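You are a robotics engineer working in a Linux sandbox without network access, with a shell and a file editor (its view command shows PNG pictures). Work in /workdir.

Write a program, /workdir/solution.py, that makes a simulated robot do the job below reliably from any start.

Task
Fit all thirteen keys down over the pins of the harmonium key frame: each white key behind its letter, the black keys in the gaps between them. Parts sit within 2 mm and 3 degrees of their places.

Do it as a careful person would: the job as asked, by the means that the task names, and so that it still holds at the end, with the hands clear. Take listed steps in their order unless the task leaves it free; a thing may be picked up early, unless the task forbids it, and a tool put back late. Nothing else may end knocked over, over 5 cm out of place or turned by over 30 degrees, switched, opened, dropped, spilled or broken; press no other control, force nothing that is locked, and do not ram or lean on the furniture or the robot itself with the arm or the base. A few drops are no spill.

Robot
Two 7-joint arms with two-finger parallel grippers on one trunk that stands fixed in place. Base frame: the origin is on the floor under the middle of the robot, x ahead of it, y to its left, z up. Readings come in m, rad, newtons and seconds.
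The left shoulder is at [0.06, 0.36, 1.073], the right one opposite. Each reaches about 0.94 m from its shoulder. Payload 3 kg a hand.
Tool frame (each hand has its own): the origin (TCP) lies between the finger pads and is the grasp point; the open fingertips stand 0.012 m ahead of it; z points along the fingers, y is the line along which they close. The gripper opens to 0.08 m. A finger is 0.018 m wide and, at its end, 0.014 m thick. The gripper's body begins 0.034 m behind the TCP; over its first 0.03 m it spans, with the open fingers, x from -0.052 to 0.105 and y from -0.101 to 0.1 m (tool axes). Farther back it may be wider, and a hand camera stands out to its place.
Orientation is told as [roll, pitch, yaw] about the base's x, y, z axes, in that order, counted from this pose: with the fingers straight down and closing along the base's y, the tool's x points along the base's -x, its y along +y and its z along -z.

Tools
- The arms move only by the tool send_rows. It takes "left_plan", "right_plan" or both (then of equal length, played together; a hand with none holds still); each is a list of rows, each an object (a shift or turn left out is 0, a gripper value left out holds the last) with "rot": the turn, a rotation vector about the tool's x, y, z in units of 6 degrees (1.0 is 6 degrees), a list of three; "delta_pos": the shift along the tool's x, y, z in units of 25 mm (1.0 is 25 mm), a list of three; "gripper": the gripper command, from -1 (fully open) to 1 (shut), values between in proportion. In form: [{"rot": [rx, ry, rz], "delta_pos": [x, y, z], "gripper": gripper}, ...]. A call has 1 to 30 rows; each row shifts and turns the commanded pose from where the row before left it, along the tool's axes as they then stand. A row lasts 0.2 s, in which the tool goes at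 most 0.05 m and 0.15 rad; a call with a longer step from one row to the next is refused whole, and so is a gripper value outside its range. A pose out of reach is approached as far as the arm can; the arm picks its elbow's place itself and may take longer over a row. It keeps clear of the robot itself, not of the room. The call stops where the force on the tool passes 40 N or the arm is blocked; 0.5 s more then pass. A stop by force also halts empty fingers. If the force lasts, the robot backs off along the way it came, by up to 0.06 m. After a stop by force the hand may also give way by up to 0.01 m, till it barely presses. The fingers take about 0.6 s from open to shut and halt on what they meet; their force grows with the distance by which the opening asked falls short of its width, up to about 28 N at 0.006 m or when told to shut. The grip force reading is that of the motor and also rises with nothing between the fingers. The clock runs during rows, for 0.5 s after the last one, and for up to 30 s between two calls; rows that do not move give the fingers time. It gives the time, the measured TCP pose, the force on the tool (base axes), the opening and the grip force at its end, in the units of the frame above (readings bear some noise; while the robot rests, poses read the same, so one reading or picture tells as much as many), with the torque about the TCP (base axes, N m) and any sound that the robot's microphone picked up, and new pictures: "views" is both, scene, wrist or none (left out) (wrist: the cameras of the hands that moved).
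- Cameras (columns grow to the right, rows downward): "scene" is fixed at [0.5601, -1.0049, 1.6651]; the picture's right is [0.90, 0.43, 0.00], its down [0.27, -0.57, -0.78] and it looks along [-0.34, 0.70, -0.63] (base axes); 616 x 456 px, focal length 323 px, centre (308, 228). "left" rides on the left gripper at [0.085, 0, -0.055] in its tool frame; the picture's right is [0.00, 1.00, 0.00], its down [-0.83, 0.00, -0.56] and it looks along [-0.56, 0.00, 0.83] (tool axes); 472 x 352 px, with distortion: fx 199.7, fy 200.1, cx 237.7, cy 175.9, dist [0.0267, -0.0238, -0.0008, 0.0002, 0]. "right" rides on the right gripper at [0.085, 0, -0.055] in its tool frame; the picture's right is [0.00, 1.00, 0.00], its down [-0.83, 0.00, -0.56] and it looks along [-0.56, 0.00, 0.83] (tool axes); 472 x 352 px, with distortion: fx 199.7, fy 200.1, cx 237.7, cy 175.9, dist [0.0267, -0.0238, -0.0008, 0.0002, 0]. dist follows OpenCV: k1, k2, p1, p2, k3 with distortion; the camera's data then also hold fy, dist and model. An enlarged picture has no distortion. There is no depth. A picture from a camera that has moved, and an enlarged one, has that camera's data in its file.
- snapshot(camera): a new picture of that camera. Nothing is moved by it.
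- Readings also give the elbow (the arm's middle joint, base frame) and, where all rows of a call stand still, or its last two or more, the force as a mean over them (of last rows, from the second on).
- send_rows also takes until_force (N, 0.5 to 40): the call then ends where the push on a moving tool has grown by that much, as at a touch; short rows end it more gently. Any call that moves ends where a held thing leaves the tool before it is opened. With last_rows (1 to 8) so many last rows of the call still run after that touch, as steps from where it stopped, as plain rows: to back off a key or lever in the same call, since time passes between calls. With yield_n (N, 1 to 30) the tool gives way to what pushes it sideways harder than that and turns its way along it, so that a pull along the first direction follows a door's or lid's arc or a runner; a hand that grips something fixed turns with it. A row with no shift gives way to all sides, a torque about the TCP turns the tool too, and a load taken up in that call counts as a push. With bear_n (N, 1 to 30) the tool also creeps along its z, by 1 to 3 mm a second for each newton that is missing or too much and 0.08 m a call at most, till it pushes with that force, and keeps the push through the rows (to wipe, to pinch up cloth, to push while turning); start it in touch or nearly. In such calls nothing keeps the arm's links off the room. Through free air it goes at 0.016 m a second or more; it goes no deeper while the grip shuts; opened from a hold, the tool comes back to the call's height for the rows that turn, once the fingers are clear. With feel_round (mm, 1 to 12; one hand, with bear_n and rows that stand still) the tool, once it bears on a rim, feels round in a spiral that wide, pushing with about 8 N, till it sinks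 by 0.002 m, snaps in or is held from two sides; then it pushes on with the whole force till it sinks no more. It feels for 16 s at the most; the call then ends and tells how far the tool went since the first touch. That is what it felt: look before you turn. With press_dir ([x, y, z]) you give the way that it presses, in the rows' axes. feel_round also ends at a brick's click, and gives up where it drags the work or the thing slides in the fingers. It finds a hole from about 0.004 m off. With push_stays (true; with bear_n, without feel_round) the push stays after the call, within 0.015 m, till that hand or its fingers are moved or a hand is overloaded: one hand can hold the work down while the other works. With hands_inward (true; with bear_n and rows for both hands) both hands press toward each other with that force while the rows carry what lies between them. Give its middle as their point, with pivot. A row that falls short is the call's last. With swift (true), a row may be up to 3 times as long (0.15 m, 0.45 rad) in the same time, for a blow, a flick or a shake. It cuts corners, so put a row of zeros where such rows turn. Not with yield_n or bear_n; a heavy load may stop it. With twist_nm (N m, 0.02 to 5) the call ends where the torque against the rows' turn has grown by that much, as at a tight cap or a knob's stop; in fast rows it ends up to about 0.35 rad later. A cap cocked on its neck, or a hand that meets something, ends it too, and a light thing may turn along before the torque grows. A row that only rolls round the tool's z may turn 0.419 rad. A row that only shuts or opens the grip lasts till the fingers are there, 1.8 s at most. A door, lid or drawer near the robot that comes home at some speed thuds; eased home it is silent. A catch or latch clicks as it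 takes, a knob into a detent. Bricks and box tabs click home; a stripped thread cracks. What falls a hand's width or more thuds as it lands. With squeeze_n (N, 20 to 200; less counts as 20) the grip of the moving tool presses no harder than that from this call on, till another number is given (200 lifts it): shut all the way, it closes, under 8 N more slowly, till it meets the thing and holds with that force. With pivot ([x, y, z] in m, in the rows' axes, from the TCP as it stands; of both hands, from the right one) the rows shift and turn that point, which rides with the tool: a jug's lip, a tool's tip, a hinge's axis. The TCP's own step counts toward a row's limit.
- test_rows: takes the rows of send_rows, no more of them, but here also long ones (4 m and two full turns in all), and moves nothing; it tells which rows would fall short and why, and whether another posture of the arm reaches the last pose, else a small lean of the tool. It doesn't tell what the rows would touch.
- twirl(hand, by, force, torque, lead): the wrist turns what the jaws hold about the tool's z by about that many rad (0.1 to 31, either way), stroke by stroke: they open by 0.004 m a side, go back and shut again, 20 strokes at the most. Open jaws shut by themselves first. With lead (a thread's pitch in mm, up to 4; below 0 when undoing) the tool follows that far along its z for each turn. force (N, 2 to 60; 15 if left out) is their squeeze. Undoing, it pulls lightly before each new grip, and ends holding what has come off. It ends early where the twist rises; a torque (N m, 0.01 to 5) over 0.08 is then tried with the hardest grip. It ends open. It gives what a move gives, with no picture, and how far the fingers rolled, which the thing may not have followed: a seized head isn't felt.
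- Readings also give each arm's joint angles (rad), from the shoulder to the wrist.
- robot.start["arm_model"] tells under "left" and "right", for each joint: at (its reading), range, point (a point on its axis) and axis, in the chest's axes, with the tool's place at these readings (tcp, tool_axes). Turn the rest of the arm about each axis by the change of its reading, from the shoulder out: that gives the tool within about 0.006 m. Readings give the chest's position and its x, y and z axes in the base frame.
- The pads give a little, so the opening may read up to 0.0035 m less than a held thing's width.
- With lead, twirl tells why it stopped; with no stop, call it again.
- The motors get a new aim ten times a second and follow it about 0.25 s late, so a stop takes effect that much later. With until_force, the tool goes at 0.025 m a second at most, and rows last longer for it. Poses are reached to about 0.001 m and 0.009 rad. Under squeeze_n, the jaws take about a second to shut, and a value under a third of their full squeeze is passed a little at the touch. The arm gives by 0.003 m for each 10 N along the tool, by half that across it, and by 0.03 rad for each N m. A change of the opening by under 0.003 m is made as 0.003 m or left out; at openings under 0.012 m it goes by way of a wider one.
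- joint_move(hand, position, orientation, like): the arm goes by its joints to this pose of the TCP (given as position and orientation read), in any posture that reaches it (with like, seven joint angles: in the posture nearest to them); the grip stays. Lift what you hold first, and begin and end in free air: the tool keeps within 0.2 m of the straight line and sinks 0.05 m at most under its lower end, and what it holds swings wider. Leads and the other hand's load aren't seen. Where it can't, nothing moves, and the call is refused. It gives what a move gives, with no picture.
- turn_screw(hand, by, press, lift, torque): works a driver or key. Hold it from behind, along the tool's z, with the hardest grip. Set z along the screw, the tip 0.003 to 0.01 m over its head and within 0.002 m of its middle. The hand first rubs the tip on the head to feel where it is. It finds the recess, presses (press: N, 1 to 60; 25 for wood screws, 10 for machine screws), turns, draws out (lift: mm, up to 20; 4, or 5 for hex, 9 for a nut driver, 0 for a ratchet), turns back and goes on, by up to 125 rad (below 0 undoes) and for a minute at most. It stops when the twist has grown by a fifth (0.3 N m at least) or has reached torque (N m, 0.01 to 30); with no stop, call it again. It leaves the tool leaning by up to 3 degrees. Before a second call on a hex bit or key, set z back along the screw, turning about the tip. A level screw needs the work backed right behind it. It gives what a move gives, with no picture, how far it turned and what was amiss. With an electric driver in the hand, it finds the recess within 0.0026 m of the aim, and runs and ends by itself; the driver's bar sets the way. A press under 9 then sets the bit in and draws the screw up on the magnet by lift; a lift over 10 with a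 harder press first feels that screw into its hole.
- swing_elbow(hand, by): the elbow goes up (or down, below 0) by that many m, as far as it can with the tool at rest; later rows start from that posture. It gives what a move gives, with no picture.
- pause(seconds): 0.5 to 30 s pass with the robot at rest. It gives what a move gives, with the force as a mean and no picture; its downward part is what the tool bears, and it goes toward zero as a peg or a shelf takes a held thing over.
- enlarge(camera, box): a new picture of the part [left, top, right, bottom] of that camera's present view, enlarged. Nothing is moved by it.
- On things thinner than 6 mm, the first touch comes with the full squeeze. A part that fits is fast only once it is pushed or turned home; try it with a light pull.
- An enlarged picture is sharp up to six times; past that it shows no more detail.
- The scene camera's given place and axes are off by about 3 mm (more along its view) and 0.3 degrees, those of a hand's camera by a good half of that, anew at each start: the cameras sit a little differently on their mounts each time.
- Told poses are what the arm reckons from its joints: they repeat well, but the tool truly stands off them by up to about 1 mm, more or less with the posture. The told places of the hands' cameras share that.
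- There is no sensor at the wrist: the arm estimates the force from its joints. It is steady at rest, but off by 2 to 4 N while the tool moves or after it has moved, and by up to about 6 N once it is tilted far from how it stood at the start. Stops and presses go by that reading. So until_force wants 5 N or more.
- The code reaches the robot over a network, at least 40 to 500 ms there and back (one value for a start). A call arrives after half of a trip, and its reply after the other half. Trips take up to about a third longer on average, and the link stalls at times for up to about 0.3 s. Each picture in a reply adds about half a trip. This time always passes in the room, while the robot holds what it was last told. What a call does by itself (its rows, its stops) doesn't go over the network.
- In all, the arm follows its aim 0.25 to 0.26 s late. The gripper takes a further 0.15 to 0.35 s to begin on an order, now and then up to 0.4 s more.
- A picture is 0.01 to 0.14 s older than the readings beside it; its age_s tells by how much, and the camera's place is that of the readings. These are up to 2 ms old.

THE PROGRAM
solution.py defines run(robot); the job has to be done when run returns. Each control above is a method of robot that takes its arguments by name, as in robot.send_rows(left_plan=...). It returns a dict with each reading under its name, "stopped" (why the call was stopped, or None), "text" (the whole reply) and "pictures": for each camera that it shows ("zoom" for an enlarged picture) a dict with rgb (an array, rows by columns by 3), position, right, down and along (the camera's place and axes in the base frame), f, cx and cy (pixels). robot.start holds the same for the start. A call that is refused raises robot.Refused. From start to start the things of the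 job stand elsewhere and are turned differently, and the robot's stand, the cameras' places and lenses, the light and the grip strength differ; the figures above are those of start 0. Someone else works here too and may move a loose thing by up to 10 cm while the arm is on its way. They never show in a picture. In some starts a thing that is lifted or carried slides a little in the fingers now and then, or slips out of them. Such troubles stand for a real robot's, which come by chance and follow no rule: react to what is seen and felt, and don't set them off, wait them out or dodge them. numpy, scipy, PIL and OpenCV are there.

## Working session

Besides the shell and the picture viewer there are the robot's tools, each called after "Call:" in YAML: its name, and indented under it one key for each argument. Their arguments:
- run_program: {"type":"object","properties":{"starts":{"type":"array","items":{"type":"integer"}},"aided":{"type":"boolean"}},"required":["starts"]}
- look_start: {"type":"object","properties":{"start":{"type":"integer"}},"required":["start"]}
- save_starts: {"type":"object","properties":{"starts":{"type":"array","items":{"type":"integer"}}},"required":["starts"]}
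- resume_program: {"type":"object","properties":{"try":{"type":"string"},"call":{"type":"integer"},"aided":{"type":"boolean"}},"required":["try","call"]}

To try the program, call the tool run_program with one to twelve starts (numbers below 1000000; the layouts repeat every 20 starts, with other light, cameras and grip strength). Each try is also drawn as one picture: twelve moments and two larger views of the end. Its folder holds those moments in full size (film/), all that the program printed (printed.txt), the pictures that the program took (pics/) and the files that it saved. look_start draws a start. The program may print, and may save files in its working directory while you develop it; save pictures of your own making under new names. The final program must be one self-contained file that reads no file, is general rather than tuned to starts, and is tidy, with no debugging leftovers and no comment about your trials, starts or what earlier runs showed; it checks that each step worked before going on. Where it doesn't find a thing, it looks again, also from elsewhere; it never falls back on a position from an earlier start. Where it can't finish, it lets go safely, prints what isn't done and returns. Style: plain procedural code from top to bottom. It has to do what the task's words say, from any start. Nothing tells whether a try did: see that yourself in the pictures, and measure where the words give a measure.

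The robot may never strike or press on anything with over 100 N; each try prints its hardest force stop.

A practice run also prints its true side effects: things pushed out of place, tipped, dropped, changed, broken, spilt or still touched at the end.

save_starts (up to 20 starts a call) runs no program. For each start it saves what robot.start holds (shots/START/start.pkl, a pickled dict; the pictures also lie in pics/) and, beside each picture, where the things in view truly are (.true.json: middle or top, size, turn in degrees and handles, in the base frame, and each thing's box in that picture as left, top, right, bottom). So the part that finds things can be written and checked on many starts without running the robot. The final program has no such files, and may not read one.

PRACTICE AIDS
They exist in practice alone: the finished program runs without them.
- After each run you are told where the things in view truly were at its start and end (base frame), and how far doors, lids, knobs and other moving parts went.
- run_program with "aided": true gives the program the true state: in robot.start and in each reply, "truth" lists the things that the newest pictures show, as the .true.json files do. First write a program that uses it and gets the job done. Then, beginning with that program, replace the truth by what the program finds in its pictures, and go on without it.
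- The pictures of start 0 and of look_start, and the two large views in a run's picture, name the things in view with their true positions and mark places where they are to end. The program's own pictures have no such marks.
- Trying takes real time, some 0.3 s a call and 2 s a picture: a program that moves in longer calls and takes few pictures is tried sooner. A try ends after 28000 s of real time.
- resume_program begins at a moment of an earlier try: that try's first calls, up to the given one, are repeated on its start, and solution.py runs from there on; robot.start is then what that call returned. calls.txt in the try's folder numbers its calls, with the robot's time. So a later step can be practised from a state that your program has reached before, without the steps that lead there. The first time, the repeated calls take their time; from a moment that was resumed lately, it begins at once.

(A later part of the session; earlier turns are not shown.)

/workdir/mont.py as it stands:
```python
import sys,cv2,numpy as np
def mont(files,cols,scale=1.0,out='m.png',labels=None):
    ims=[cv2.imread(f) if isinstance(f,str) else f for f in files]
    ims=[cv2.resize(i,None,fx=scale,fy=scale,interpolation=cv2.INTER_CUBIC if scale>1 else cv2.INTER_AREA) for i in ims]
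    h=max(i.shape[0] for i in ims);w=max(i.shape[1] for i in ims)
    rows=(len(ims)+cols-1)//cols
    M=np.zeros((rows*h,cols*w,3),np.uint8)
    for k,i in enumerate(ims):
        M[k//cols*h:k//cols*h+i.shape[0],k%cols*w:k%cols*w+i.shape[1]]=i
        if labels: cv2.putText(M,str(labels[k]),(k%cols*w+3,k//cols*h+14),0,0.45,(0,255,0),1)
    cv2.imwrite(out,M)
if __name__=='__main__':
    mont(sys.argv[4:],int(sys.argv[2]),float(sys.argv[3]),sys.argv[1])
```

Call:
run_program:
  starts: [21,93,108,109,44,15]
  aided: true

```text
start 21: the program ran to its end; ended at 2222 s after 928 calls; force stops 0; side effects: octave low c is still touched; picture: runs/022_start21/film.png
truly, at the start (base frame, m): harmonium key frame middle [0.603, 0.006, 0.826], turned -86.0 degrees; white low c key middle [0.614, -0.243, 0.81], turned -94.0 degrees; black key middle [0.651, 0.199, 0.816], turned -90.0 degrees; white d key middle [0.597, -0.424, 0.81], turned -93.0 degrees; black key middle [0.649, -0.201, 0.816], turned -91.0 degrees; white e key middle [0.675, 0.352, 0.81], turned -94.0 degrees; white f key middle [0.703, 0.443, 0.81], turned -92.0 degrees; black key middle [0.62, 0.403, 0.816], turned -91.0 degrees; white g key middle [0.681, 0.153, 0.81], turned -92.0 degrees; black key middle [0.645, -0.37, 0.816], turned -89.0 degrees; white a key middle [0.628, -0.155, 0.81], turned -92.0 degrees; black key middle [0.644, 0.302, 0.816], turned -89.0 degrees; white b key middle [0.646, -0.301, 0.81], turned -95.0 degrees; white high c key middle [0.614, 0.243, 0.81], turned -91.0 degrees; lighter trigger middle [0.775, -0.302, 0.83], slid to -0.0 (shut 0.0, open 0.003); long gas lighter middle [0.775, -0.334, 0.812], turned -90.0 degrees
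truly, at the end (base frame, m): harmonium key frame middle [0.602, 0.004, 0.826], turned -85.0 degrees; white low c key middle [0.594, 0.086, 0.883], turned -85.0 degrees; black key middle [0.637, 0.044, 0.86], turned -93.0 degrees; white d key middle [0.605, 0.062, 0.85], turned -95.0 degrees; black key middle [0.639, -0.045, 0.843], turned -85.0 degrees; white e key middle [0.607, 0.04, 0.837], turned -85.0 degrees; white f key middle [0.609, 0.016, 0.837], turned -85.0 degrees; black key middle [0.62, 0.403, 0.816], turned -91.0 degrees; white g key middle [0.611, -0.008, 0.837], turned -85.0 degrees; black key middle [0.637, -0.017, 0.843], turned -85.0 degrees; white a key middle [0.612, -0.031, 0.837], turned -85.0 degrees; black key middle [0.634, 0.01, 0.843], turned -85.0 degrees; white b key middle [0.615, -0.054, 0.837], turned -85.0 degrees; white high c key middle [0.616, -0.077, 0.837], turned -85.0 degrees; music box lid middle [0.867, 0.045, 0.882], turned to -0.0 degrees (shut 0.0, open 100.0); walnut music box middle [0.87, 0.045, 0.837], turned -90.0 degrees
truly, parts that move: lighter trigger slides from 0 (shut) to 3 (open) mm: -0 at the start, -0 to -0 on the way, -0 at the end; music box lid turns from 0 (shut) to 100 (open) degrees: -0 at the start, -0 to -0 on the way, -0 at the end; typewriter stop key slides from 0 (shut) to 12 (open) mm: -0 at the start, -0 to -0 on the way, -0 at the end; typewriter comma key slides from 0 (shut) to 12 (open) mm: -0 at the start, -0 to -0 on the way, -0 at the end; typewriter space bar slides from 0 (shut) to 10 (open) mm: -0 at the start, -0 to -0 on the way, -0 at the end; typewriter M key slides from 0 (shut) to 12 (open) mm: -0 at the start, -0 to -0 on the way, -0 at the end; music box crank turns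 from 0 (shut) to 360 (open) degrees: -0 at the start, -0 to -0 on the way, -0 at the end; typewriter V key slides from 0 (shut) to 12 (open) mm: -0 at the start, -0 to -0 on the way, -0 at the end
e, [(hand.tool @ hand.held, key_boxes(key.kind))]):
       ~~~~~~~~~~~~~^^^^^^^^^^^^^^^^^^^^^^^^^^^^^^^^^^^^^^^^^^^^^^^^^^^^^^^^^^^^^^^^^^^^^^
  File "solution.py", line 766, in measure_frame
    view = closer(hand, apply(pose, dot_edges(None)[:, :3]))
  File "solution.py", line 643, in closer
    reply = hand.robot.enlarge(camera=hand.name, box=np.r_[low, low + share * size].astype(int).tolist())
  File "solution.py", line 1424, in f
    if len(_TRACE) > _LIMIT: raise RuntimeError('too many calls')
                             ^^^^^^^^^^^^^^^^^^^^^^^^^^^^^^^^^^^^
RuntimeError: too many calls

start 93: the program ran to its end; ended at 822 s after 344 calls; force stops 0; side effects: none; picture: runs/022_start93/film.png
truly, at the start (base frame, m): harmonium key frame middle [0.639, -0.049, 0.826], turned -85.0 degrees; white low c key middle [0.638, -0.305, 0.81], turned -89.0 degrees; black key middle [0.656, 0.155, 0.816], turned -92.0 degrees; white d key middle [0.602, -0.461, 0.81], turned -95.0 degrees; black key middle [0.637, -0.264, 0.816], turned -87.0 degrees; white e key middle [0.648, 0.294, 0.81], turned -89.0 degrees; white f key middle [0.604, 0.424, 0.81], turned -95.0 degrees; black key middle [0.742, 0.358, 0.816], turned -90.0 degrees; white g key middle [0.585, 0.105, 0.81], turned -88.0 degrees; black key middle [0.587, -0.406, 0.816], turned -89.0 degrees; white a key middle [0.622, -0.21, 0.81], turned -93.0 degrees; black key middle [0.632, 0.24, 0.816], turned -89.0 degrees; white b key middle [0.595, -0.347, 0.81], turned -90.0 degrees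; white high c key middle [0.66, 0.202, 0.81], turned -88.0 degrees; music box lid middle [0.867, -0.005, 0.882], turned to -0.0 degrees (shut 0.0, open 100.0)
truly, at the end (base frame, m): harmonium key frame middle [0.639, -0.049, 0.826], turned -85.0 degrees; white low c key middle [0.639, 0.034, 0.837], turned -85.0 degrees; black key middle [0.665, 0.027, 0.843], turned -85.0 degrees; white d key middle [0.642, 0.011, 0.837], turned -85.0 degrees; black key middle [0.677, -0.096, 0.843], turned -85.0 degrees; white e key middle [0.644, -0.013, 0.837], turned -85.0 degrees; white f key middle [0.646, -0.036, 0.837], turned -85.0 degrees; black key middle [0.672, -0.042, 0.843], turned -84.0 degrees; white g key middle [0.649, -0.059, 0.837], turned -85.0 degrees; black key middle [0.675, -0.069, 0.843], turned -85.0 degrees; white a key middle [0.65, -0.083, 0.837], turned -85.0 degrees; black key middle [0.668, -0.002, 0.843], turned -84.0 degrees; white b key middle [0.652, -0.106, 0.837], turned -85.0 degrees; white high c key middle [0.655, -0.13, 0.837], turned -85.0 degrees; lighter trigger middle [0.775, -0.352, 0.83], slid to -0.0 (shut 0.0, open 0.003); long gas lighter middle [0.775, -0.384, 0.812], turned -90.0 degrees
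truly, parts that move: music box lid turns from 0 (shut) to 100 (open) degrees: -0 at the start, -0 to -0 on the way, -0 at the end; lighter trigger slides from 0 (shut) to 3 (open) mm: -0 at the start, -0 to -0 on the way, -0 at the end; typewriter stop key slides from 0 (shut) to 12 (open) mm: -0 at the start, -0 to -0 on the way, -0 at the end; typewriter comma key slides from 0 (shut) to 12 (open) mm: -0 at the start, -0 to -0 on the way, -0 at the end; typewriter space bar slides from 0 (shut) to 10 (open) mm: -0 at the start, -0 to -0 on the way, -0 at the end; typewriter M key slides from 0 (shut) to 12 (open) mm: -0 at the start, -0 to -0 on the way, -0 at the end; music box crank turns from 0 (shut) to 360 (open) degrees: -0 at the start, -0 to -0 on the way, -0 at the end; typewriter C key slides from 0 (shut) to 12 (open) mm: -0 at the start, -0 to -0 on the way, -0 at the end

start 108: the program ran to its end; ended at 1223 s after 452 calls; force stops 0; side effects: none; picture: runs/022_start108/film.png
truly, at the start (base frame, m): harmonium key frame middle [0.639, -0.059, 0.826], turned 93.0 degrees; white low c key middle [0.581, -0.312, 0.81], turned -89.0 degrees; black key middle [0.623, 0.139, 0.816], turned -90.0 degrees; white d key middle [0.638, -0.443, 0.81], turned -93.0 degrees; black key middle [0.605, -0.264, 0.816], turned -88.0 degrees; white e key middle [0.597, 0.295, 0.81], turned -86.0 degrees; white f key middle [0.697, 0.422, 0.81], turned -103.0 degrees; black key middle [0.657, 0.343, 0.816], turned -95.0 degrees; white g key middle [0.612, 0.102, 0.81], turned -89.0 degrees; black key middle [0.673, -0.4, 0.816], turned -88.0 degrees; white a key middle [0.63, -0.206, 0.81], turned -92.0 degrees; black key middle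 [0.648, 0.235, 0.816], turned -93.0 degrees; white b key middle [0.633, -0.363, 0.81], turned -91.0 degrees; white high c key middle [0.663, 0.196, 0.81], turned -89.0 degrees; music box lid middle [0.867, -0.005, 0.882], turned to -0.0 degrees (shut 0.0, open 100.0); walnut music box middle [0.87, -0.005, 0.837], turned -90.0 degrees
truly, at the end (base frame, m): harmonium key frame middle [0.639, -0.062, 0.826], turned 94.0 degrees; white low c key middle [0.637, -0.144, 0.837], turned 94.0 degrees; black key middle [0.603, -0.013, 0.843], turned 94.0 degrees; white d key middle [0.635, -0.121, 0.837], turned 94.0 degrees; black key middle [0.61, -0.108, 0.843], turned 94.0 degrees; white e key middle [0.633, -0.097, 0.837], turned 94.0 degrees; white f key middle [0.632, -0.074, 0.837], turned 94.0 degrees; black key middle [0.606, -0.068, 0.843], turned 94.0 degrees; white g key middle [0.63, -0.051, 0.837], turned 94.0 degrees; black key middle [0.611, -0.137, 0.843], turned 94.0 degrees; white a key middle [0.629, -0.027, 0.837], turned 94.0 degrees; black key middle [0.604, -0.041, 0.843], turned 94.0 degrees; white b key middle [0.628, -0.003, 0.837], turned 94.0 degrees; white high c key middle [0.626, 0.02, 0.837], turned 94.0 degrees; lighter trigger middle [0.775, -0.352, 0.83], slid to -0.0 (shut 0.0, open 0.003); long gas lighter middle [0.775, -0.384, 0.812], turned -90.0 degrees
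truly, parts that move: music box lid turns from 0 (shut) to 100 (open) degrees: -0 at the start, -0 to -0 on the way, -0 at the end; lighter trigger slides from 0 (shut) to 3 (open) mm: -0 at the start, -0 to -0 on the way, -0 at the end; typewriter stop key slides from 0 (shut) to 12 (open) mm: -0 at the start, -0 to -0 on the way, -0 at the end; typewriter space bar slides from 0 (shut) to 10 (open) mm: -0 at the start, -0 to -0 on the way, -0 at the end; typewriter M key slides from 0 (shut) to 12 (open) mm: -0 at the start, -0 to -0 on the way, -0 at the end; music box crank turns from 0 (shut) to 360 (open) degrees: -0 at the start, -0 to -0 on the way, -0 at the end; typewriter comma key slides from 0 (shut) to 12 (open) mm: -0 at the start, -0 to -0 on the way, -0 at the end; typewriter C key slides from 0 (shut) to 12 (open) mm: -0 at the start, -0 to -0 on the way, -0 at the end

start 109: the program ran to its end; ended at 1574 s after 602 calls; force stops 0; side effects: none; picture: runs/022_start109/film.png
truly, at the start (base frame, m): harmonium key frame middle [0.622, -0.103, 0.826], turned -97.0 degrees; white low c key middle [0.612, -0.347, 0.81], turned -96.0 degrees; black key middle [0.617, 0.11, 0.816], turned -97.0 degrees; white d key middle [0.613, -0.492, 0.81], turned -94.0 degrees; black key middle [0.649, -0.301, 0.816], turned -91.0 degrees; white e key middle [0.615, 0.244, 0.81], turned -83.0 degrees; white f key middle [0.675, 0.374, 0.81], turned -78.0 degrees; black key middle [0.675, 0.314, 0.816], turned -97.0 degrees; white g key middle [0.638, 0.052, 0.81], turned -86.0 degrees; black key middle [0.648, -0.451, 0.816], turned -90.0 degrees; white a key middle [0.593, -0.265, 0.81], turned -91.0 degrees; black key middle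 [0.646, 0.197, 0.816], turned -90.0 degrees; white b key middle [0.585, -0.411, 0.81], turned -86.0 degrees; white high c key middle [0.716, 0.165, 0.81], turned -90.0 degrees; lighter trigger middle [0.775, -0.402, 0.83], slid to -0.0 (shut 0.0, open 0.003); long gas lighter middle [0.775, -0.434, 0.812], turned -90.0 degrees
truly, at the end (base frame, m): harmonium key frame middle [0.622, -0.103, 0.826], turned -97.0 degrees; white low c key middle [0.641, -0.022, 0.837], turned -97.0 degrees; black key middle [0.667, 0.018, 0.806], turned 77.0 degrees; white d key middle [0.638, -0.046, 0.837], turned -97.0 degrees; black key middle [0.649, -0.157, 0.843], turned -97.0 degrees; white e key middle [0.634, -0.069, 0.837], turned -97.0 degrees; white f key middle [0.631, -0.093, 0.837], turned -97.0 degrees; black key middle [0.66, -0.063, 0.843], turned -97.0 degrees; white g key middle [0.629, -0.115, 0.837], turned -97.0 degrees; black key middle [0.652, -0.13, 0.843], turned -97.0 degrees; white a key middle [0.626, -0.139, 0.837], turned -97.0 degrees; black key middle [0.664, -0.034, 0.843], turned -97.0 degrees; white b key middle [0.623, -0.163, 0.837], turned -97.0 degrees; white high c key middle [0.62, -0.186, 0.837], turned -97.0 degrees; lighter trigger middle [0.775, -0.402, 0.83], slid to -0.0 (shut 0.0, open 0.003); long gas lighter middle [0.775, -0.434, 0.812], turned -90.0 degrees
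truly, parts that move: lighter trigger slides from 0 (shut) to 3 (open) mm: -0 at the start, -0 to -0 on the way, -0 at the end; music box lid turns from 0 (shut) to 100 (open) degrees: -0 at the start, -0 to -0 on the way, -0 at the end; typewriter stop key slides from 0 (shut) to 12 (open) mm: -0 at the start, -0 to -0 on the way, -0 at the end; typewriter comma key slides from 0 (shut) to 12 (open) mm: -0 at the start, -0 to -0 on the way, -0 at the end; typewriter space bar slides from 0 (shut) to 10 (open) mm: -0 at the start, -0 to -0 on the way, -0 at the end; typewriter M key slides from 0 (shut) to 12 (open) mm: -0 at the start, -0 to -0 on the way, -0 at the end; music box crank turns from 0 (shut) to 360 (open) degrees: -0 at the start, -0 to -0 on the way, -0 at the end; typewriter C key slides from 0 (shut) to 12 (open) mm: -0 at the start, -0 to -0 on the way, -0 at the end

start 44: the program ran to its end; ended at 3487 s after 1074 calls; force stops 0; side effects: none; picture: runs/022_start44/film.png
truly, at the start (base frame, m): harmonium key frame middle [0.655, 0.007, 0.826], turned -88.0 degrees; white low c key middle [0.697, -0.248, 0.81], turned -85.0 degrees; black key middle [0.78, 0.199, 0.816], turned -84.0 degrees; white d key middle [0.654, -0.398, 0.81], turned -98.0 degrees; black key middle [0.669, -0.203, 0.816], turned -87.0 degrees; white e key middle [0.675, 0.345, 0.81], turned -81.0 degrees; white f key middle [0.78, 0.469, 0.81], turned -117.0 degrees; black key middle [0.695, 0.393, 0.816], turned -90.0 degrees; white g key middle [0.707, 0.153, 0.81], turned -90.0 degrees; black key middle [0.698, -0.351, 0.816], turned -90.0 degrees; white a key middle [0.692, -0.148, 0.81], turned -93.0 degrees; black key middle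 [0.675, 0.282, 0.816], turned -92.0 degrees; white b key middle [0.657, -0.31, 0.81], turned -85.0 degrees; white high c key middle [0.695, 0.244, 0.81], turned -91.0 degrees; music box lid middle [0.917, 0.045, 0.882], turned to -0.0 degrees (shut 0.0, open 100.0); walnut music box middle [0.92, 0.045, 0.837], turned -90.0 degrees
truly, at the end (base frame, m): harmonium key frame middle [0.655, 0.005, 0.826], turned -88.0 degrees; white low c key middle [0.66, 0.088, 0.855], turned -96.0 degrees; black key middle [0.78, 0.199, 0.816], turned -84.0 degrees; white d key middle [0.661, 0.064, 0.837], turned -88.0 degrees; black key middle [0.669, -0.183, 0.806], turned 91.0 degrees; white e key middle [0.661, 0.04, 0.837], turned -88.0 degrees; white f key middle [0.663, 0.017, 0.837], turned -88.0 degrees; black key middle [0.695, 0.393, 0.816], turned -90.0 degrees; white g key middle [0.664, -0.007, 0.837], turned -88.0 degrees; black key middle [0.69, -0.045, 0.843], turned -88.0 degrees; white a key middle [0.663, -0.03, 0.837], turned -88.0 degrees; black key middle [0.686, 0.05, 0.843], turned -88.0 degrees; white b key middle [0.665, -0.053, 0.837], turned -88.0 degrees; white high c key middle [0.666, -0.077, 0.837], turned -88.0 degrees
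truly, parts that move: music box lid turns from 0 (shut) to 100 (open) degrees: -0 at the start, -0 to -0 on the way, -0 at the end; lighter trigger slides from 0 (shut) to 3 (open) mm: -0 at the start, -0 to -0 on the way, -0 at the end; typewriter stop key slides from 0 (shut) to 12 (open) mm: -0 at the start, -0 to -0 on the way, -0 at the end; typewriter comma key slides from 0 (shut) to 12 (open) mm: -0 at the start, -0 to -0 on the way, -0 at the end; typewriter space bar slides from 0 (shut) to 10 (open) mm: -0 at the start, -0 to -0 on the way, -0 at the end; typewriter M key slides from 0 (shut) to 12 (open) mm: -0 at the start, -0 to -0 on the way, -0 at the end; music box crank turns from 0 (shut) to 360 (open) degrees: -0 at the start, -0 to -0 on the way, -0 at the end; typewriter X key slides from 0 (shut) to 12 (open) mm: -0 at the start, -0 to -0 on the way, -0 at the end

start 15: the program ran to its end; ended at 868 s after 367 calls; force stops 0; side effects: none; picture: runs/022_start15/film.png
truly, at the start (base frame, m): harmonium key frame middle [0.607, 0.053, 0.826], turned -90.0 degrees; white low c key middle [0.61, -0.187, 0.81], turned -89.0 degrees; black key middle [0.59, 0.243, 0.816], turned -89.0 degrees; white d key middle [0.595, -0.364, 0.81], turned -87.0 degrees; black key middle [0.667, -0.149, 0.816], turned -91.0 degrees; white e key middle [0.69, 0.402, 0.81], turned -90.0 degrees; white f key middle [0.604, 0.482, 0.81], turned -88.0 degrees; black key middle [0.652, 0.44, 0.816], turned -94.0 degrees; white g key middle [0.648, 0.198, 0.81], turned -84.0 degrees; black key middle [0.62, -0.318, 0.816], turned -95.0 degrees; white a key middle [0.598, -0.102, 0.81], turned -95.0 degrees; black key middle [0.636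, 0.351, 0.816], turned -88.0 degrees; white b key middle [0.638, -0.25, 0.81], turned -93.0 degrees; white high c key middle [0.695, 0.297, 0.81], turned -94.0 degrees; lighter trigger middle [0.775, -0.252, 0.83], slid to -0.0 (shut 0.0, open 0.003); long gas lighter middle [0.775, -0.284, 0.812], turned -90.0 degrees
truly, at the end (base frame, m): harmonium key frame middle [0.607, 0.053, 0.826], turned -90.0 degrees; white low c key middle [0.615, 0.136, 0.837], turned -90.0 degrees; black key middle [0.639, 0.126, 0.843], turned -90.0 degrees; white d key middle [0.614, 0.112, 0.837], turned -90.0 degrees; black key middle [0.64, 0.03, 0.843], turned -89.0 degrees; white e key middle [0.615, 0.088, 0.837], turned -90.0 degrees; white f key middle [0.615, 0.065, 0.837], turned -90.0 degrees; black key middle [0.641, 0.057, 0.843], turned -90.0 degrees; white g key middle [0.615, 0.041, 0.837], turned -90.0 degrees; black key middle [0.641, 0.003, 0.843], turned -90.0 degrees; white a key middle [0.615, 0.018, 0.837], turned -90.0 degrees; black key middle [0.641, 0.097, 0.843], turned -90.0 degrees; white b key middle [0.615, -0.006, 0.837], turned -90.0 degrees; white high c key middle [0.615, -0.029, 0.837], turned -90.0 degrees
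truly, parts that move: lighter trigger slides from 0 (shut) to 3 (open) mm: -0 at the start, -0 to -0 on the way, -0 at the end; music box lid turns from 0 (shut) to 100 (open) degrees: -0 at the start, -0 to -0 on the way, -0 at the end; typewriter stop key slides from 0 (shut) to 12 (open) mm: -0 at the start, -0 to -0 on the way, -0 at the end; typewriter comma key slides from 0 (shut) to 12 (open) mm: -0 at the start, -0 to -0 on the way, -0 at the end; typewriter space bar slides from 0 (shut) to 10 (open) mm: -0 at the start, -0 to -0 on the way, -0 at the end; typewriter M key slides from 0 (shut) to 12 (open) mm: -0 at the start, -0 to -0 on the way, -0 at the end; music box crank turns from 0 (shut) to 360 (open) degrees: -0 at the start, -0 to -0 on the way, -0 at the end; typewriter V key slides from 0 (shut) to 12 (open) mm: -0 at the start, -0 to -0 on the way, -0 at the end
```

```bash
cd /workdir && N=400 python3 summ.py 022 | grep -v '^    fallen\|^    frame' > v/s22.txt; grep -n '^==' v/s22.txt; awk '/^== 022_start109/,/^== 022_start15/' v/s22.txt | cut -c1-125 | head -90
```

```text
1:== 022_start108 21 steps All thirteen keys are fitted.
49:== 022_start109 25 steps Not fitted: F#
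109:== 022_start15 16 steps All thirteen keys are fitted.
125:== 022_start21 22 steps 
293:== 022_start44 30 steps Not fitted: low C, G, C#, F#, G#
391:== 022_start93 17 steps All thirteen keys are fitted.
== 022_start109 25 steps Not fitted: F#
  pads left [-0.13 -0.24 1.85] 0.71
  STEP G G right None q 0 t 113.3
FORCED DROP
  SLIPPED OUT [ 0.618 -0.089 0.929]
  spotted G [ 0.634 -0.09 0.837] -6 roll 1 pitch 0 fails 0
  STEP D D right None q 0 t 204.2
FORCED DROP
  SLIPPED OUT [ 0.618 -0.035 0.929]
  spotted D [ 0.621 -0.038 0.847] -2 roll 16 pitch -5 fails 0
  STEP D None right [0.624 0.058] q 0 t 314.8
    plan x 62 gap 1.7 margin 14
    held [ -0.5 -0.1 1.8 0. -20.7 0. ] [0.92, 0.91] 0.0143
    held [ 0.3 -0.1 0.4 0. 21.4 0. ] [0.97, 0.97] 0.0143
      short right row 9 (right hand): F changed by as muc [-0.1 0.2 -0.1 0. -2.4 0. ] [2.3, 0.9, -0.6]
  STEP high C high C left None q 0 t 272.9
    plan x 90 gap -0.1 margin 4
      short left row 12 (left hand): F changed by as muc [ 0.9 -0.4 -8.7 -2. -0.5 0.8] [-1.1, 0.3, 2.4]
      short left row 3 (left hand): F changed by as much [ 0.6 -0.4 -9.2 -2. -0.5 0.8] [-1.8, 0.7, 1.3]
  spotted high C [0.715 0.166 0.809] 0 roll 1 pitch -1 fails 1
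  STEP high C None left [0.624 0.248] q 0 t 469.5
  STEP high C high C left None q 0 t 503.3
    seated high C [-0. -0.4 -1.6 -0. -1. -2.1] 0.99
  STEP black C# left None q 0 t 541.6
FORCED DROP
  SLIPPED OUT [0.648 0.012 0.941]
  spotted black [0.665 0.01 0.816] -8 roll 0 pitch 0 fails 0
  STEP black None left [0.624 0.063] q 0 t 657.5
  DRAG [0.003 0.024 0. ]
      short left None [ 0.8 -0.8 4.3 -0. 2. 2.6] [-1.4, -0.5, -2.5]
  spotted black [0.667 0.02 0.805] -7 roll -88 pitch 0 fails 0
  STEP black F# right None q 3 t 694.4
    plan x 102 gap -9.1 margin 9
      short right row 4 (right hand): F changed by as muc [ -0.4 0.1 -43.6 4. -0.6 -3.8] [0.6, 0.2, 1.2]
      short right row 3 (right hand): F changed by as muc [ 0.1 0.2 -43.4 4. -0.6 -3.8] [1.7, 0.9, 0.9]
  spotted black [0.667 0.02 0.805] -7 roll -89 pitch 0 fails 1
  STEP black F# right None q 3 t 828.6
    plan x 102 gap -9.9 margin 8
      short right row 5 (right hand): F changed by as muc [ -0.4 0.6 -43.5 2. -2. 1.7] [1.2, 0.4, 1.0]
      short right row 3 (right hand): F changed by as muc [ -0.2 0.8 -43.4 0. -2. 1.7] [1.5, 1.1, 0.7]
  spotted black [0.667 0.02 0.805] -7 roll -89 pitch 0 fails 2
  STEP black F# right None q 3 t 878.9
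    plan x 106 gap -9.7 margin 8
      short right row 5 (right hand): F changed by as muc [ -0.1 0.4 -43.4 2. -3.2 3.6] [0.7, 1.7, 1.0]
      short right row 3 (right hand): F changed by as muc [ -0. 0.4 -43.2 0. -3.2 3.6] [1.5, 2.7, -1.2]
  spotted black [0.667 0.02 0.806] -7 roll -87 pitch 0 fails 3
  STEP black F# right None q 3 t 929.8
    plan x 66 gap -10.5 margin 10
      short right row 5 (right hand): F changed by as muc [ 0.2 0.1 -43.8 3. -2.1 -2.7] [0.5, 1.8, -0.8]
      short right row 3 (right hand): F changed by as muc [ 0.3 0.1 -43.9 3. -2.1 -2.7] [-0.1, 1.5, -1.9]
  spotted black [0.667 0.02 0.805] -7 roll -89 pitch 0 fails 4
  STEP black F# right None q 3 t 979.9
    plan x 106 gap -9.6 margin 8
      short right row 4 (right hand): F changed by as muc [ 0.8 0.5 -43.3 3. 0.5 1.1] [2.2, 0.7, 1.4]
      short right row 3 (right hand): F changed by as muc [ 0.7 0.5 -43.2 5. 0.5 1.1] [0.8, 0.6, 0.3]
  spotted black [0.667 0.02 0.805] -7 roll -89 pitch 0 fails 5
  STEP black F# right None q 3 t 1031.6
    plan x 74 gap -9.9 margin 8
      short right row 5 (right hand): F changed by as muc [ 0. 0.8 -43.4 4. -3.6 0.3] [0.7, 0.1, -0.1]
      short right row 2 (right hand): F changed by as muc [ -0.5 0.4 -43.3 4. -3.6 0.3] [0.1, 0.2, 0.8]
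== 022_start15 16 steps All thirteen keys are fitted.
```

```bash
cd /workdir && sed -n 293,391p v/s22.txt | cut -c1-120
```

```text
== 022_start44 30 steps Not fitted: low C, G, C#, F#, G#
  STEP G G left None q 0 t 54.3
FORCED DROP
  SLIPPED OUT [ 0.654 -0.003 0.93 ]
  spotted G [0.663 0.005 0.85 ] 1 roll -52 pitch 5 fails 0
  STEP G G right None q 3 t 169.9
    plan x 82 gap -3.7 margin 16
      short right row 12 (right hand): F changed by as mu [-0.8 -0.2 -7.7 2.1 2.4 1. ] [-0.4, 2.8, 2.2]
      short right row 3 (right hand): F changed by as muc [-1.1 -0.4 -7.6 0.1 1.4 1. ] [0.0, 2.6, 2.3]
  spotted G [0.663 0.004 0.851] 2 roll -54 pitch 5 fails 1
  STEP G G right None q 3 t 206.6
    plan x 82 gap -3.7 margin 16
      short right row 13 (right hand): F changed by as mu [-0.8 0.4 -7.3 3. -1.4 0.1] [0.4, 0.6, 0.6]
      short right row 4 (right hand): F changed by as muc [-0.7 0.2 -7.2 3. -1.4 0.1] [-0.1, 0.4, 0.2]
  spotted G [0.663 0.004 0.851] 2 roll -53 pitch 5 fails 2
  STEP G G right None q 3 t 266.0
    plan x 106 gap -3.5 margin 16
      short right row 13 (right hand): F changed by as mu [-0.8 -0.3 -5.4 -2. -0.4 -0.1] [0.4, 2.5, 0.8]
      short right row 3 (right hand): F changed by as muc [-0.7 -0.3 -5.4 -2. -0.4 -0.1] [1.0, 3.7, 0.8]
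  spotted G [0.663 0.004 0.851] 2 roll -54 pitch 5 fails 3
  STEP G G right None q 3 t 325.2
    plan x 62 gap -3.3 margin 16
      short right row 12 (right hand): F changed by as mu [-1.7 0.4 -9.1 -1.7 1.8 3. ] [-1.4, 3.2, 0.0]
      short right row 3 (right hand): F changed by as muc [-1.5 -0.2 -9. 2.3 -2.2 3. ] [-0.4, 2.8, 0.6]
  spotted G [0.663 0.004 0.851] 2 roll -54 pitch 5 fails 4
  STEP G G right None q 3 t 386.7
    plan x 106 gap -3.9 margin 16
      short right row 13 (right hand): F changed by as mu [-0.6 0.1 -4.9 4.7 -2.2 -3.8] [0.7, 3.7, 1.3]
      short right row 3 (right hand): F changed by as muc [-0.4 0.5 -5.2 4.7 -2.2 -3.8] [0.4, 3.0, 0.0]
  spotted G [0.663 0.004 0.851] 2 roll -54 pitch 5 fails 5
  STEP G G right None q 3 t 447.1
    plan x 62 gap -3.2 margin 16
      short right row 12 (right hand): F changed by as mu [-1.3 -0.7 -8.9 2.6 -3.9 -3.9] [1.2, 3.2, 1.6]
      short right row 3 (right hand): F changed by as muc [-1.2 -0.5 -9. 1.8 1.1 -1.9] [-0.6, 2.8, -0.1]
  STEP D D right None q 0 t 677.5
      short right row 4 (right hand): the held thing left the tool; the comma [ 0.3 -0.2 5.9 1.3 -1. -0.8] [0.1, 2.2, 0.
  SLIPPED OUT [ 0.641 -0.396 0.893]
  spotted D [ 0.65 -0.406 0.81 ] -6 roll 0 pitch 0 fails 0
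  STEP low C low C right None q 0 t 918.3
FORCED DROP
  SLIPPED OUT [0.649 0.089 0.929]
  spotted low C [0.662 0.088 0.855] -2 roll -49 pitch 4 fails 0
  STEP low C low C left None q 3 t 1061.6
    plan x 106 gap -4.5 margin 21
      short left row 13 (left hand): F changed by as muc [-0.3 0. -4.6 -0.1 -5.8 -1.9] [0.3, -1.0, -0.1]
      short left row 3 (left hand): F changed by as much [-0.3 -0.3 -4.4 2.9 -6.8 -0.9] [-0.1, -1.3, 0.9]
  spotted low C [0.662 0.087 0.856] -2 roll -50 pitch 4 fails 1
  STEP low C low C left None q 3 t 1200.3
    plan x 106 gap -4.4 margin 21
      short left row 13 (left hand): F changed by as muc [-1.8 -0.2 -4.3 -2.1 -0.8 -0.8] [-0.2, 1.5, 0.5]
      short left row 3 (left hand): F changed by as much [-1.2 -0.1 -4.3 -2.1 -0.8 -0.8] [-0.8, 1.6, 0.6]
  spotted low C [0.662 0.088 0.856] -2 roll -50 pitch 4 fails 2
  STEP low C low C left None q 3 t 1362.8
    plan x 106 gap -4.6 margin 21
      short left row 13 (left hand): F changed by as muc [-0.3 0.1 -4.4 2.2 -3.6 2.9] [-0.4, 1.1, 0.5]
      short left row 3 (left hand): F changed by as much [-0.4 -0.2 -4.3 2.2 -3.6 2.9] [-0.8, 0.8, -0.1]
  spotted low C [0.662 0.087 0.856] -2 roll -50 pitch 4 fails 3
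  STEP low C low C left None q 3 t 1530.5
    plan x 70 gap -5.4 margin 21
      short left row 12 (left hand): F changed by as muc [-0.9 -0.2 -6.2 5.8 4.3 -3.5] [-0.1, 0.3, -0.1]
      short left row 2 (left hand): F changed by as much [-0.9 -0.3 -6.2 5.9 4.3 -1.5] [0.6, -0.1, -0.2]
  spotted low C [0.662 0.087 0.856] -2 roll -50 pitch 4 fails 4
  STEP low C low C left None q 3 t 1671.0
    plan x 106 gap -4.3 margin 21
      short left row 13 (left hand): F changed by as muc [-0.4 -0.7 -4.4 3.2 0.6 2.9] [0.8, -0.3, 0.6]
      short left row 3 (left hand): F changed by as much [-0.5 -0.4 -4.2 3.2 0.6 2.9] [0.4, 0.1, 0.7]
  spotted low C [0.662 0.087 0.856] -2 roll -50 pitch 4 fails 5
  STEP low C low C left None q 3 t 1836.6
    plan x 74 gap -5.4 margin 21
      short left row 12 (left hand): F changed by as muc [-0.5 -0.1 -6.2 -0.7 -3.9 5.2] [-0.3, 0.3, -0.1]
      short left row 3 (left hand): F changed by as much [-0.8 -0.3 -6.3 -1.8 -5.9 3.2] [0.0, 0.0, -0.3]
  spotted G [0.662 0.089 0.854] -1 roll -50 pitch 3 fails 0
  STEP G G left None q 3 t 1998.5
    confirm G [ 0.3 0.6 -0.3 0.5 -0.4 -0.8] 0.07 41.6
  spotted G [0.662 0.089 0.854] -1 roll -50 pitch 3 fails 1
  STEP G G left None q 3 t 2150.5
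    confirm G [ 0.2 0.6 -0.3 0.3 -0.9 -1.6] 0.05 41.6
  spotted G [0.662 0.089 0.854] -1 roll -49 pitch 3 fails 2
  STEP G G left None q 3 t 2298.2
    confirm G [ 0.2 0. -0.2 0.2 -2. -1.5] 0.08 41.8
  spotted G [0.662 0.089 0.854] -1 roll -50 pitch 3 fails 3
  STEP G G left None q 3 t 2430.0
    confirm G [ 0.4 0.2 -0. 0.4 -1.3 -1.5] 0.07 41.5
  spotted G [0.662 0.088 0.855] -1 roll -50 pitch 3 fails 4
  STEP G G left None q 3 t 2581.9
    confirm G [ 0.3 0.9 -0.3 0.3 -0.6 -2. ] 0.06 41.9
  spotted G [0.662 0.089 0.854] -1 roll -50 pitch 3 fails 5
  STEP G G left None q 3 t 2735.6
    confirm G [ 0.1 0.4 -0.5 0.3 -1.8 -1.7] 0.07 41.4
  STEP F F left None q 0 t 2886.5
      short left row 6 (left hand): F changed by as much [-1.2 1.6 -5.9 1.9 1.1 -2.7] [0.5, -0.4, -1.2]
    held [-0.6 -0.1 -0.4 0. 92.4 0. ] [0.68, 0.99] 0.0115
  CAUGHT
    held sharp [-0.9 -0. -0.3 0.1 92.7 -1.2] [0.63, 0.79] 0.0115
  STEP black A# right None q 0 t 2923.9
      short right row 4 (right hand): the held thing left the tool; the comma [-0. -0.6 11.7 1.7 -1.2 0.6] [-0.1, 3.2, -
  SLIPPED OUT [ 0.651 -0.205 0.899]
  spotted black [ 0.669 -0.183 0.806] 10 roll -89 pitch 0 fails 0 ...160 more
== 022_start93 17 steps All thirteen keys are fitted.
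```

```bash
cd /workdir && sed -n 125,215p v/s22.txt | cut -c1-120
```

```text
== 022_start21 22 steps 
  pads left [ 1.8 0.26 -0.09] 0.74
  STEP G G left None q 0 t 56.1
FORCED DROP
  SLIPPED OUT [ 0.582 -0.014 0.93 ]
  spotted G [ 0.611 -0.004 0.851] -1 roll -56 pitch 6 fails 0
  STEP G None right [ 0.605 -0.156] q 3 t 174.2
    confirm G [-0.1 -0.5 0.2 1.8 1. 0.3] 0.83 35.4
    plan x 162 gap 0.2 margin 19
    held [ 0.1 0.1 -1.4 0. 28.7 0. ] [0.64, 0.59] 0.0224
      short right row 8 (right hand): F changed by as muc [-1. 0.4 -6.5 -3. -4.2 -5. ] [-0.2, -0.4, 0.8]
      short right row 4 (right hand): F changed by as muc [ 0.2 -0.2 -6. -0. -1.2 2. ] [-0.6, 0.2, 2.2]
  STEP D D right None q 0 t 226.9
FORCED DROP
  SLIPPED OUT [0.599 0.059 0.93 ]
    check G [ 0.9 1. -0.2 -1.8 8.1 -4.5] 0.3
  spotted G [ 0.604 -0.169 0.811] 1 roll 0 pitch 0 fails 0
  STEP G G right None q 0 t 519.3
    plan x 82 gap 0.7 margin 4
  STEP low C low C right None q 0 t 561.6
      short right row 6 (right hand): F changed by as muc [-0.6 1.5 -4.6 1.8 2.3 4.8] [0.1, 0.5, -0.5]
      short right row 5 (right hand): F changed by as muc [-0.3 1.6 -4.1 -2.2 7.3 4.8] [0.7, 0.9, 0.4]
    held [-0.5 0.1 0.4 -0. 38.4 0. ] [0.61, 0.81] 0.0124
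  CAUGHT
    held sharp [-0.3 0. -0.1 0.2 41.5 4.8] [0.98, 0.98] 0.0124
      short right row 7 (right hand): F changed by as muc [-0.5 1.7 -4.3 -4.7 5.8 10. ] [-0.2, 0.5, 1.3]
      short right row 4 (right hand): F changed by as muc [-0.5 1.6 -4.5 0.2 2.8 7. ] [0.4, -0.3, 0.6]
    held [-0.1 -0. -0. 0. 21.8 0. ] [1.0, 1.0] 0.0124
  CAUGHT
    held sharp [-0.2 0. -0.2 0.2 21.8 0.7] [0.98, 0.98] 0.0124
      short right row 6 (right hand): F changed by as muc [-0.7 0.5 -5.4 0.5 0.6 7.1] [0.0, -0.1, -0.1]
      short right row 5 (right hand): F changed by as muc [-0.4 1.1 -4.6 -0.4 0.6 9.1] [-0.9, 0.7, 0.1]
    held [-0.1 -0. 0. 0. 16.3 0. ] [1.0, 1.0] 0.0124
  CAUGHT
    held sharp [-0.1 0. -0.1 0.2 16.7 0.8] [0.97, 0.97] 0.0124
      short right row 6 (right hand): F changed by as muc [-0.6 2.2 -4.8 0.4 3.4 2.7] [-0.6, 0.7, 2.0]
      short right row 4 (right hand): F changed by as muc [-0.6 1.4 -4.8 -0.4 5.4 4.7] [-0.8, 0.0, 0.7]
    held [-0.2 -0.1 -0.1 0. 30.3 0. ] [1.0, 1.0] 0.0124
  CAUGHT
    held sharp [-0.2 0. -0.2 0.1 30.5 -1.8] [0.96, 0.96] 0.0124
      short right row 6 (right hand): F changed by as muc [-1. 0.8 -5.7 -0.7 -1.1 6.9] [-0.7, -0.6, 1.4]
      short right row 5 (right hand): F changed by as muc [-1. 0.8 -5.1 -3.4 -2.1 9.9] [-0.6, 0.3, 0.0]
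  CAUGHT
      short right row 6 (right hand): F changed by as muc [-1.6 1.5 -6.9 -3.7 4.9 6.8] [-0.3, -0.5, 0.9]
      short right row 5 (right hand): F changed by as muc [-1.6 2.2 -5.5 -3.4 3.9 0.8] [-0.3, -0.4, 0.6]
    held [-0.2 -0.1 0. 0. 25.7 0. ] [1.0, 1.0] 0.0124
  CAUGHT
    held [-0.1 -0.1 -0.1 0. 25. -0. ] [0.92, 0.91] 0.0124
  spotted low C [ 0.604 -0.256 0.81 ] 0 roll 0 pitch 0 fails 1
  STEP low C low C right None q 0 t 786.2
      short right row 6 (right hand): F changed by as muc [-0.3 1.3 -5.3 4. 1.7 0.3] [0.4, -0.1, -0.8]
      short right row 4 (right hand): F changed by as muc [-0.7 1.7 -4.8 -0. 2.7 3.3] [0.2, -0.3, -0.2]
  CAUGHT
    held sharp [-0.2 0. 0.1 0.1 29.3 5. ] [0.97, 0.97] 0.0124
      short right row 6 (right hand): F changed by as muc [-0.7 1.7 -5.6 -4.8 -1.9 5.3] [0.1, -0.4, 0.2]
      short right row 4 (right hand): F changed by as muc [-0.1 1.6 -5.8 -6.8 0.1 6.3] [0.3, 0.9, -0.1]
  CAUGHT
      short right row 6 (right hand): F changed by as muc [-0.5 1.6 -5.7 3.6 -2.5 8.8] [0.1, 1.1, -0.3]
      short right row 4 (right hand): F changed by as muc [-0.7 1.3 -5.5 2.6 -2.5 8.8] [0.1, 1.1, -0.8]
  CAUGHT
      short right row 6 (right hand): F changed by as muc [-0.4 2.1 -6.1 -3.5 4.1 4.3] [0.7, 1.4, 2.0]
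      short right row 5 (right hand): F changed by as muc [-1. 2.2 -5.5 -3.4 4.1 6.3] [0.5, 1.0, 1.0]
    held [-0.3 -0.1 0.3 0. 16. 0. ] [0.99, 0.99] 0.0124
  CAUGHT
    held sharp [-0.1 0. -0.1 0.2 17. 0.2] [0.97, 0.97] 0.0124
      short right row 6 (right hand): F changed by as muc [-1.2 0.7 -5.8 -3. -3.9 7.4] [0.2, -0.2, 1.1]
      short right row 4 (right hand): F changed by as muc [-1. 1. -5.5 -3.9 -6.9 9.4] [-0.6, -0.1, 1.0]
  CAUGHT
      short right row 6 (right hand): F changed by as muc [-0.8 1.6 -6.6 -6.1 3.8 4.5] [-0.1, 0.0, 0.2]
      short right row 5 (right hand): F changed by as muc [-1.1 2.2 -5.6 -6.1 1.8 4.5] [0.0, 0.1, -0.4]
    held [-0.1 -0.1 0. 0. 20.1 0. ] [1.0, 1.0] 0.0124
  CAUGHT
    held [-0.1 -0.1 -0.1 0. 19.5 -0. ] [0.98, 0.98] 0.0124
  spotted low C [ 0.605 -0.256 0.811] 0 roll -1 pitch 0 fails 2
  STEP low C low C right None q 0 t 1016.7
    held [-0.4 0. 0.5 -0. 24.7 0. ] [0.83, 0.85] 0.0124
      short right None [-1.2 1.8 -4.3 -2.9 3.1 6.9] [1.5, 3.9, 9.1]
      short right row 4 (right hand): F changed by as muc [-0.8 1.6 -4.5 2.1 2.1 6.9] [-0.4, 0.7, 1.3]
  CAUGHT
    held sharp [-1.000e+00 0.000e+00 -3.000e-01 1.000e-01 1.103e+02 3.300e+00] [0.59, 0.97] 0.0124
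      short right row 6 (right hand): F changed by as muc [-1.2 1.2 -3.9 -1.8 2.4 1.9] [0.2, -0.4, -0.3]
    held [-0.4 -0. -0. 0. 44.4 0. ] [1.0, 1.0] 0.0124
  CAUGHT
    held sharp [-0.4 -0. -0.2 0.1 45.9 -2.6] [0.96, 0.96] 0.0124
      short right row 7 (right hand): F changed by as muc [-1.2 1.3 -3.6 1.8 2.3 9.3] [0.2, 0.1, 0.7]
    held [-0.6 0. 0.6 0. 15.9 0. ] [0.78, 0.76] 0.0124
      short right None [-1.8 1.4 -5.6 2. 2.3 10.3] [1.5, 3.5, 10.0]
      short right row 3 (right hand): F changed by as muc [-2. 1.4 -6.3 2. 0.3 3.4] [0.0, 0.4, 0.5]
    held [-1.3 0. 0.5 0. 81. 0. ] [0.47, 0.75] 0.0124
  CAUGHT
    held sharp [-0.8 0. -0.2 0.3 86. 4.7] [0.38, 0.96] 0.0124
```

```bash
cd /workdir && python3 tr.py 022_start21 "FORCED DROP" 0 42 1 z | cut -c1-150
```

```text
270 FORCED DROP
271   SLIPPED OUT [0.599 0.059 0.93 ]
272    t 366.6 [0.5994, 0.06, 0.9903] 0.0 []
273    t 371.5 [0.45, -0.4496, 1.0731] 0.0 []
274    t 376.0 [0.5171, -0.0004, 1.0724] 0.08 []
276     frame left [ 0.2  0.1  0.8  1.  -0.3 -1.2] 1.0 0.02
277    t 379.1 [0.5232, 0.059, 1.0009] 0.08 []
279    t 382.2 [0.6226, -0.0306, 1.001] 0.08 []
281    t 385.7 [0.623, 0.1495, 1.0006] 0.08 []
283     fallen D 0.6
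284     fallen D 0.59
285    t 411.0 [0.5592, 0.1058, 1.0512] 0.08 []
286    t 415.4 [0.4499, 0.45, 1.0723] 0.08 []
287    t 420.5 [0.5593, -0.0229, 1.051] 0.08 []
288    t 425.8 [0.4515, -0.4505, 1.0735] 0.08 []
289    t 429.1 [0.5592, 0.2359, 1.0502] 0.08 []
290    t 432.7 [0.4493, 0.4498, 1.073] 0.08 []
291    t 436.6 [0.5601, -0.1546, 1.0511] 0.08 []
292    t 441.4 [0.4499, -0.4494, 1.0732] 0.08 []
293    t 444.1 [0.5587, 0.3657, 1.0513] 0.08 []
294    t 447.0 [0.4502, 0.4495, 1.0728] 0.08 []
295    t 450.1 [0.5594, -0.2827, 1.0513] 0.08 []
296    t 454.2 [0.4501, -0.4501, 1.0732] 0.08 []
297    t 456.9 [0.5591, 0.4958, 1.0515] 0.08 []
298    t 459.9 [0.4505, 0.45, 1.0729] 0.08 []
299    t 462.6 [0.5588, -0.4138, 1.0506] 0.08 []
300    t 467.9 [0.3942, -0.0817, 1.0003] 0.08 []
302    t 471.0 [0.4935, -0.1716, 1.0016] 0.08 []
304    t 474.6 [0.4941, 0.009, 1.001] 0.08 []
306     fallen D 0.6
307    t 495.3 [0.5084, -0.1668, 1.001] 0.08 []
309    t 498.4 [0.6099, -0.2562, 1.001] 0.08 []
311    t 501.9 [0.6097, -0.0772, 1.0005] 0.08 []
```

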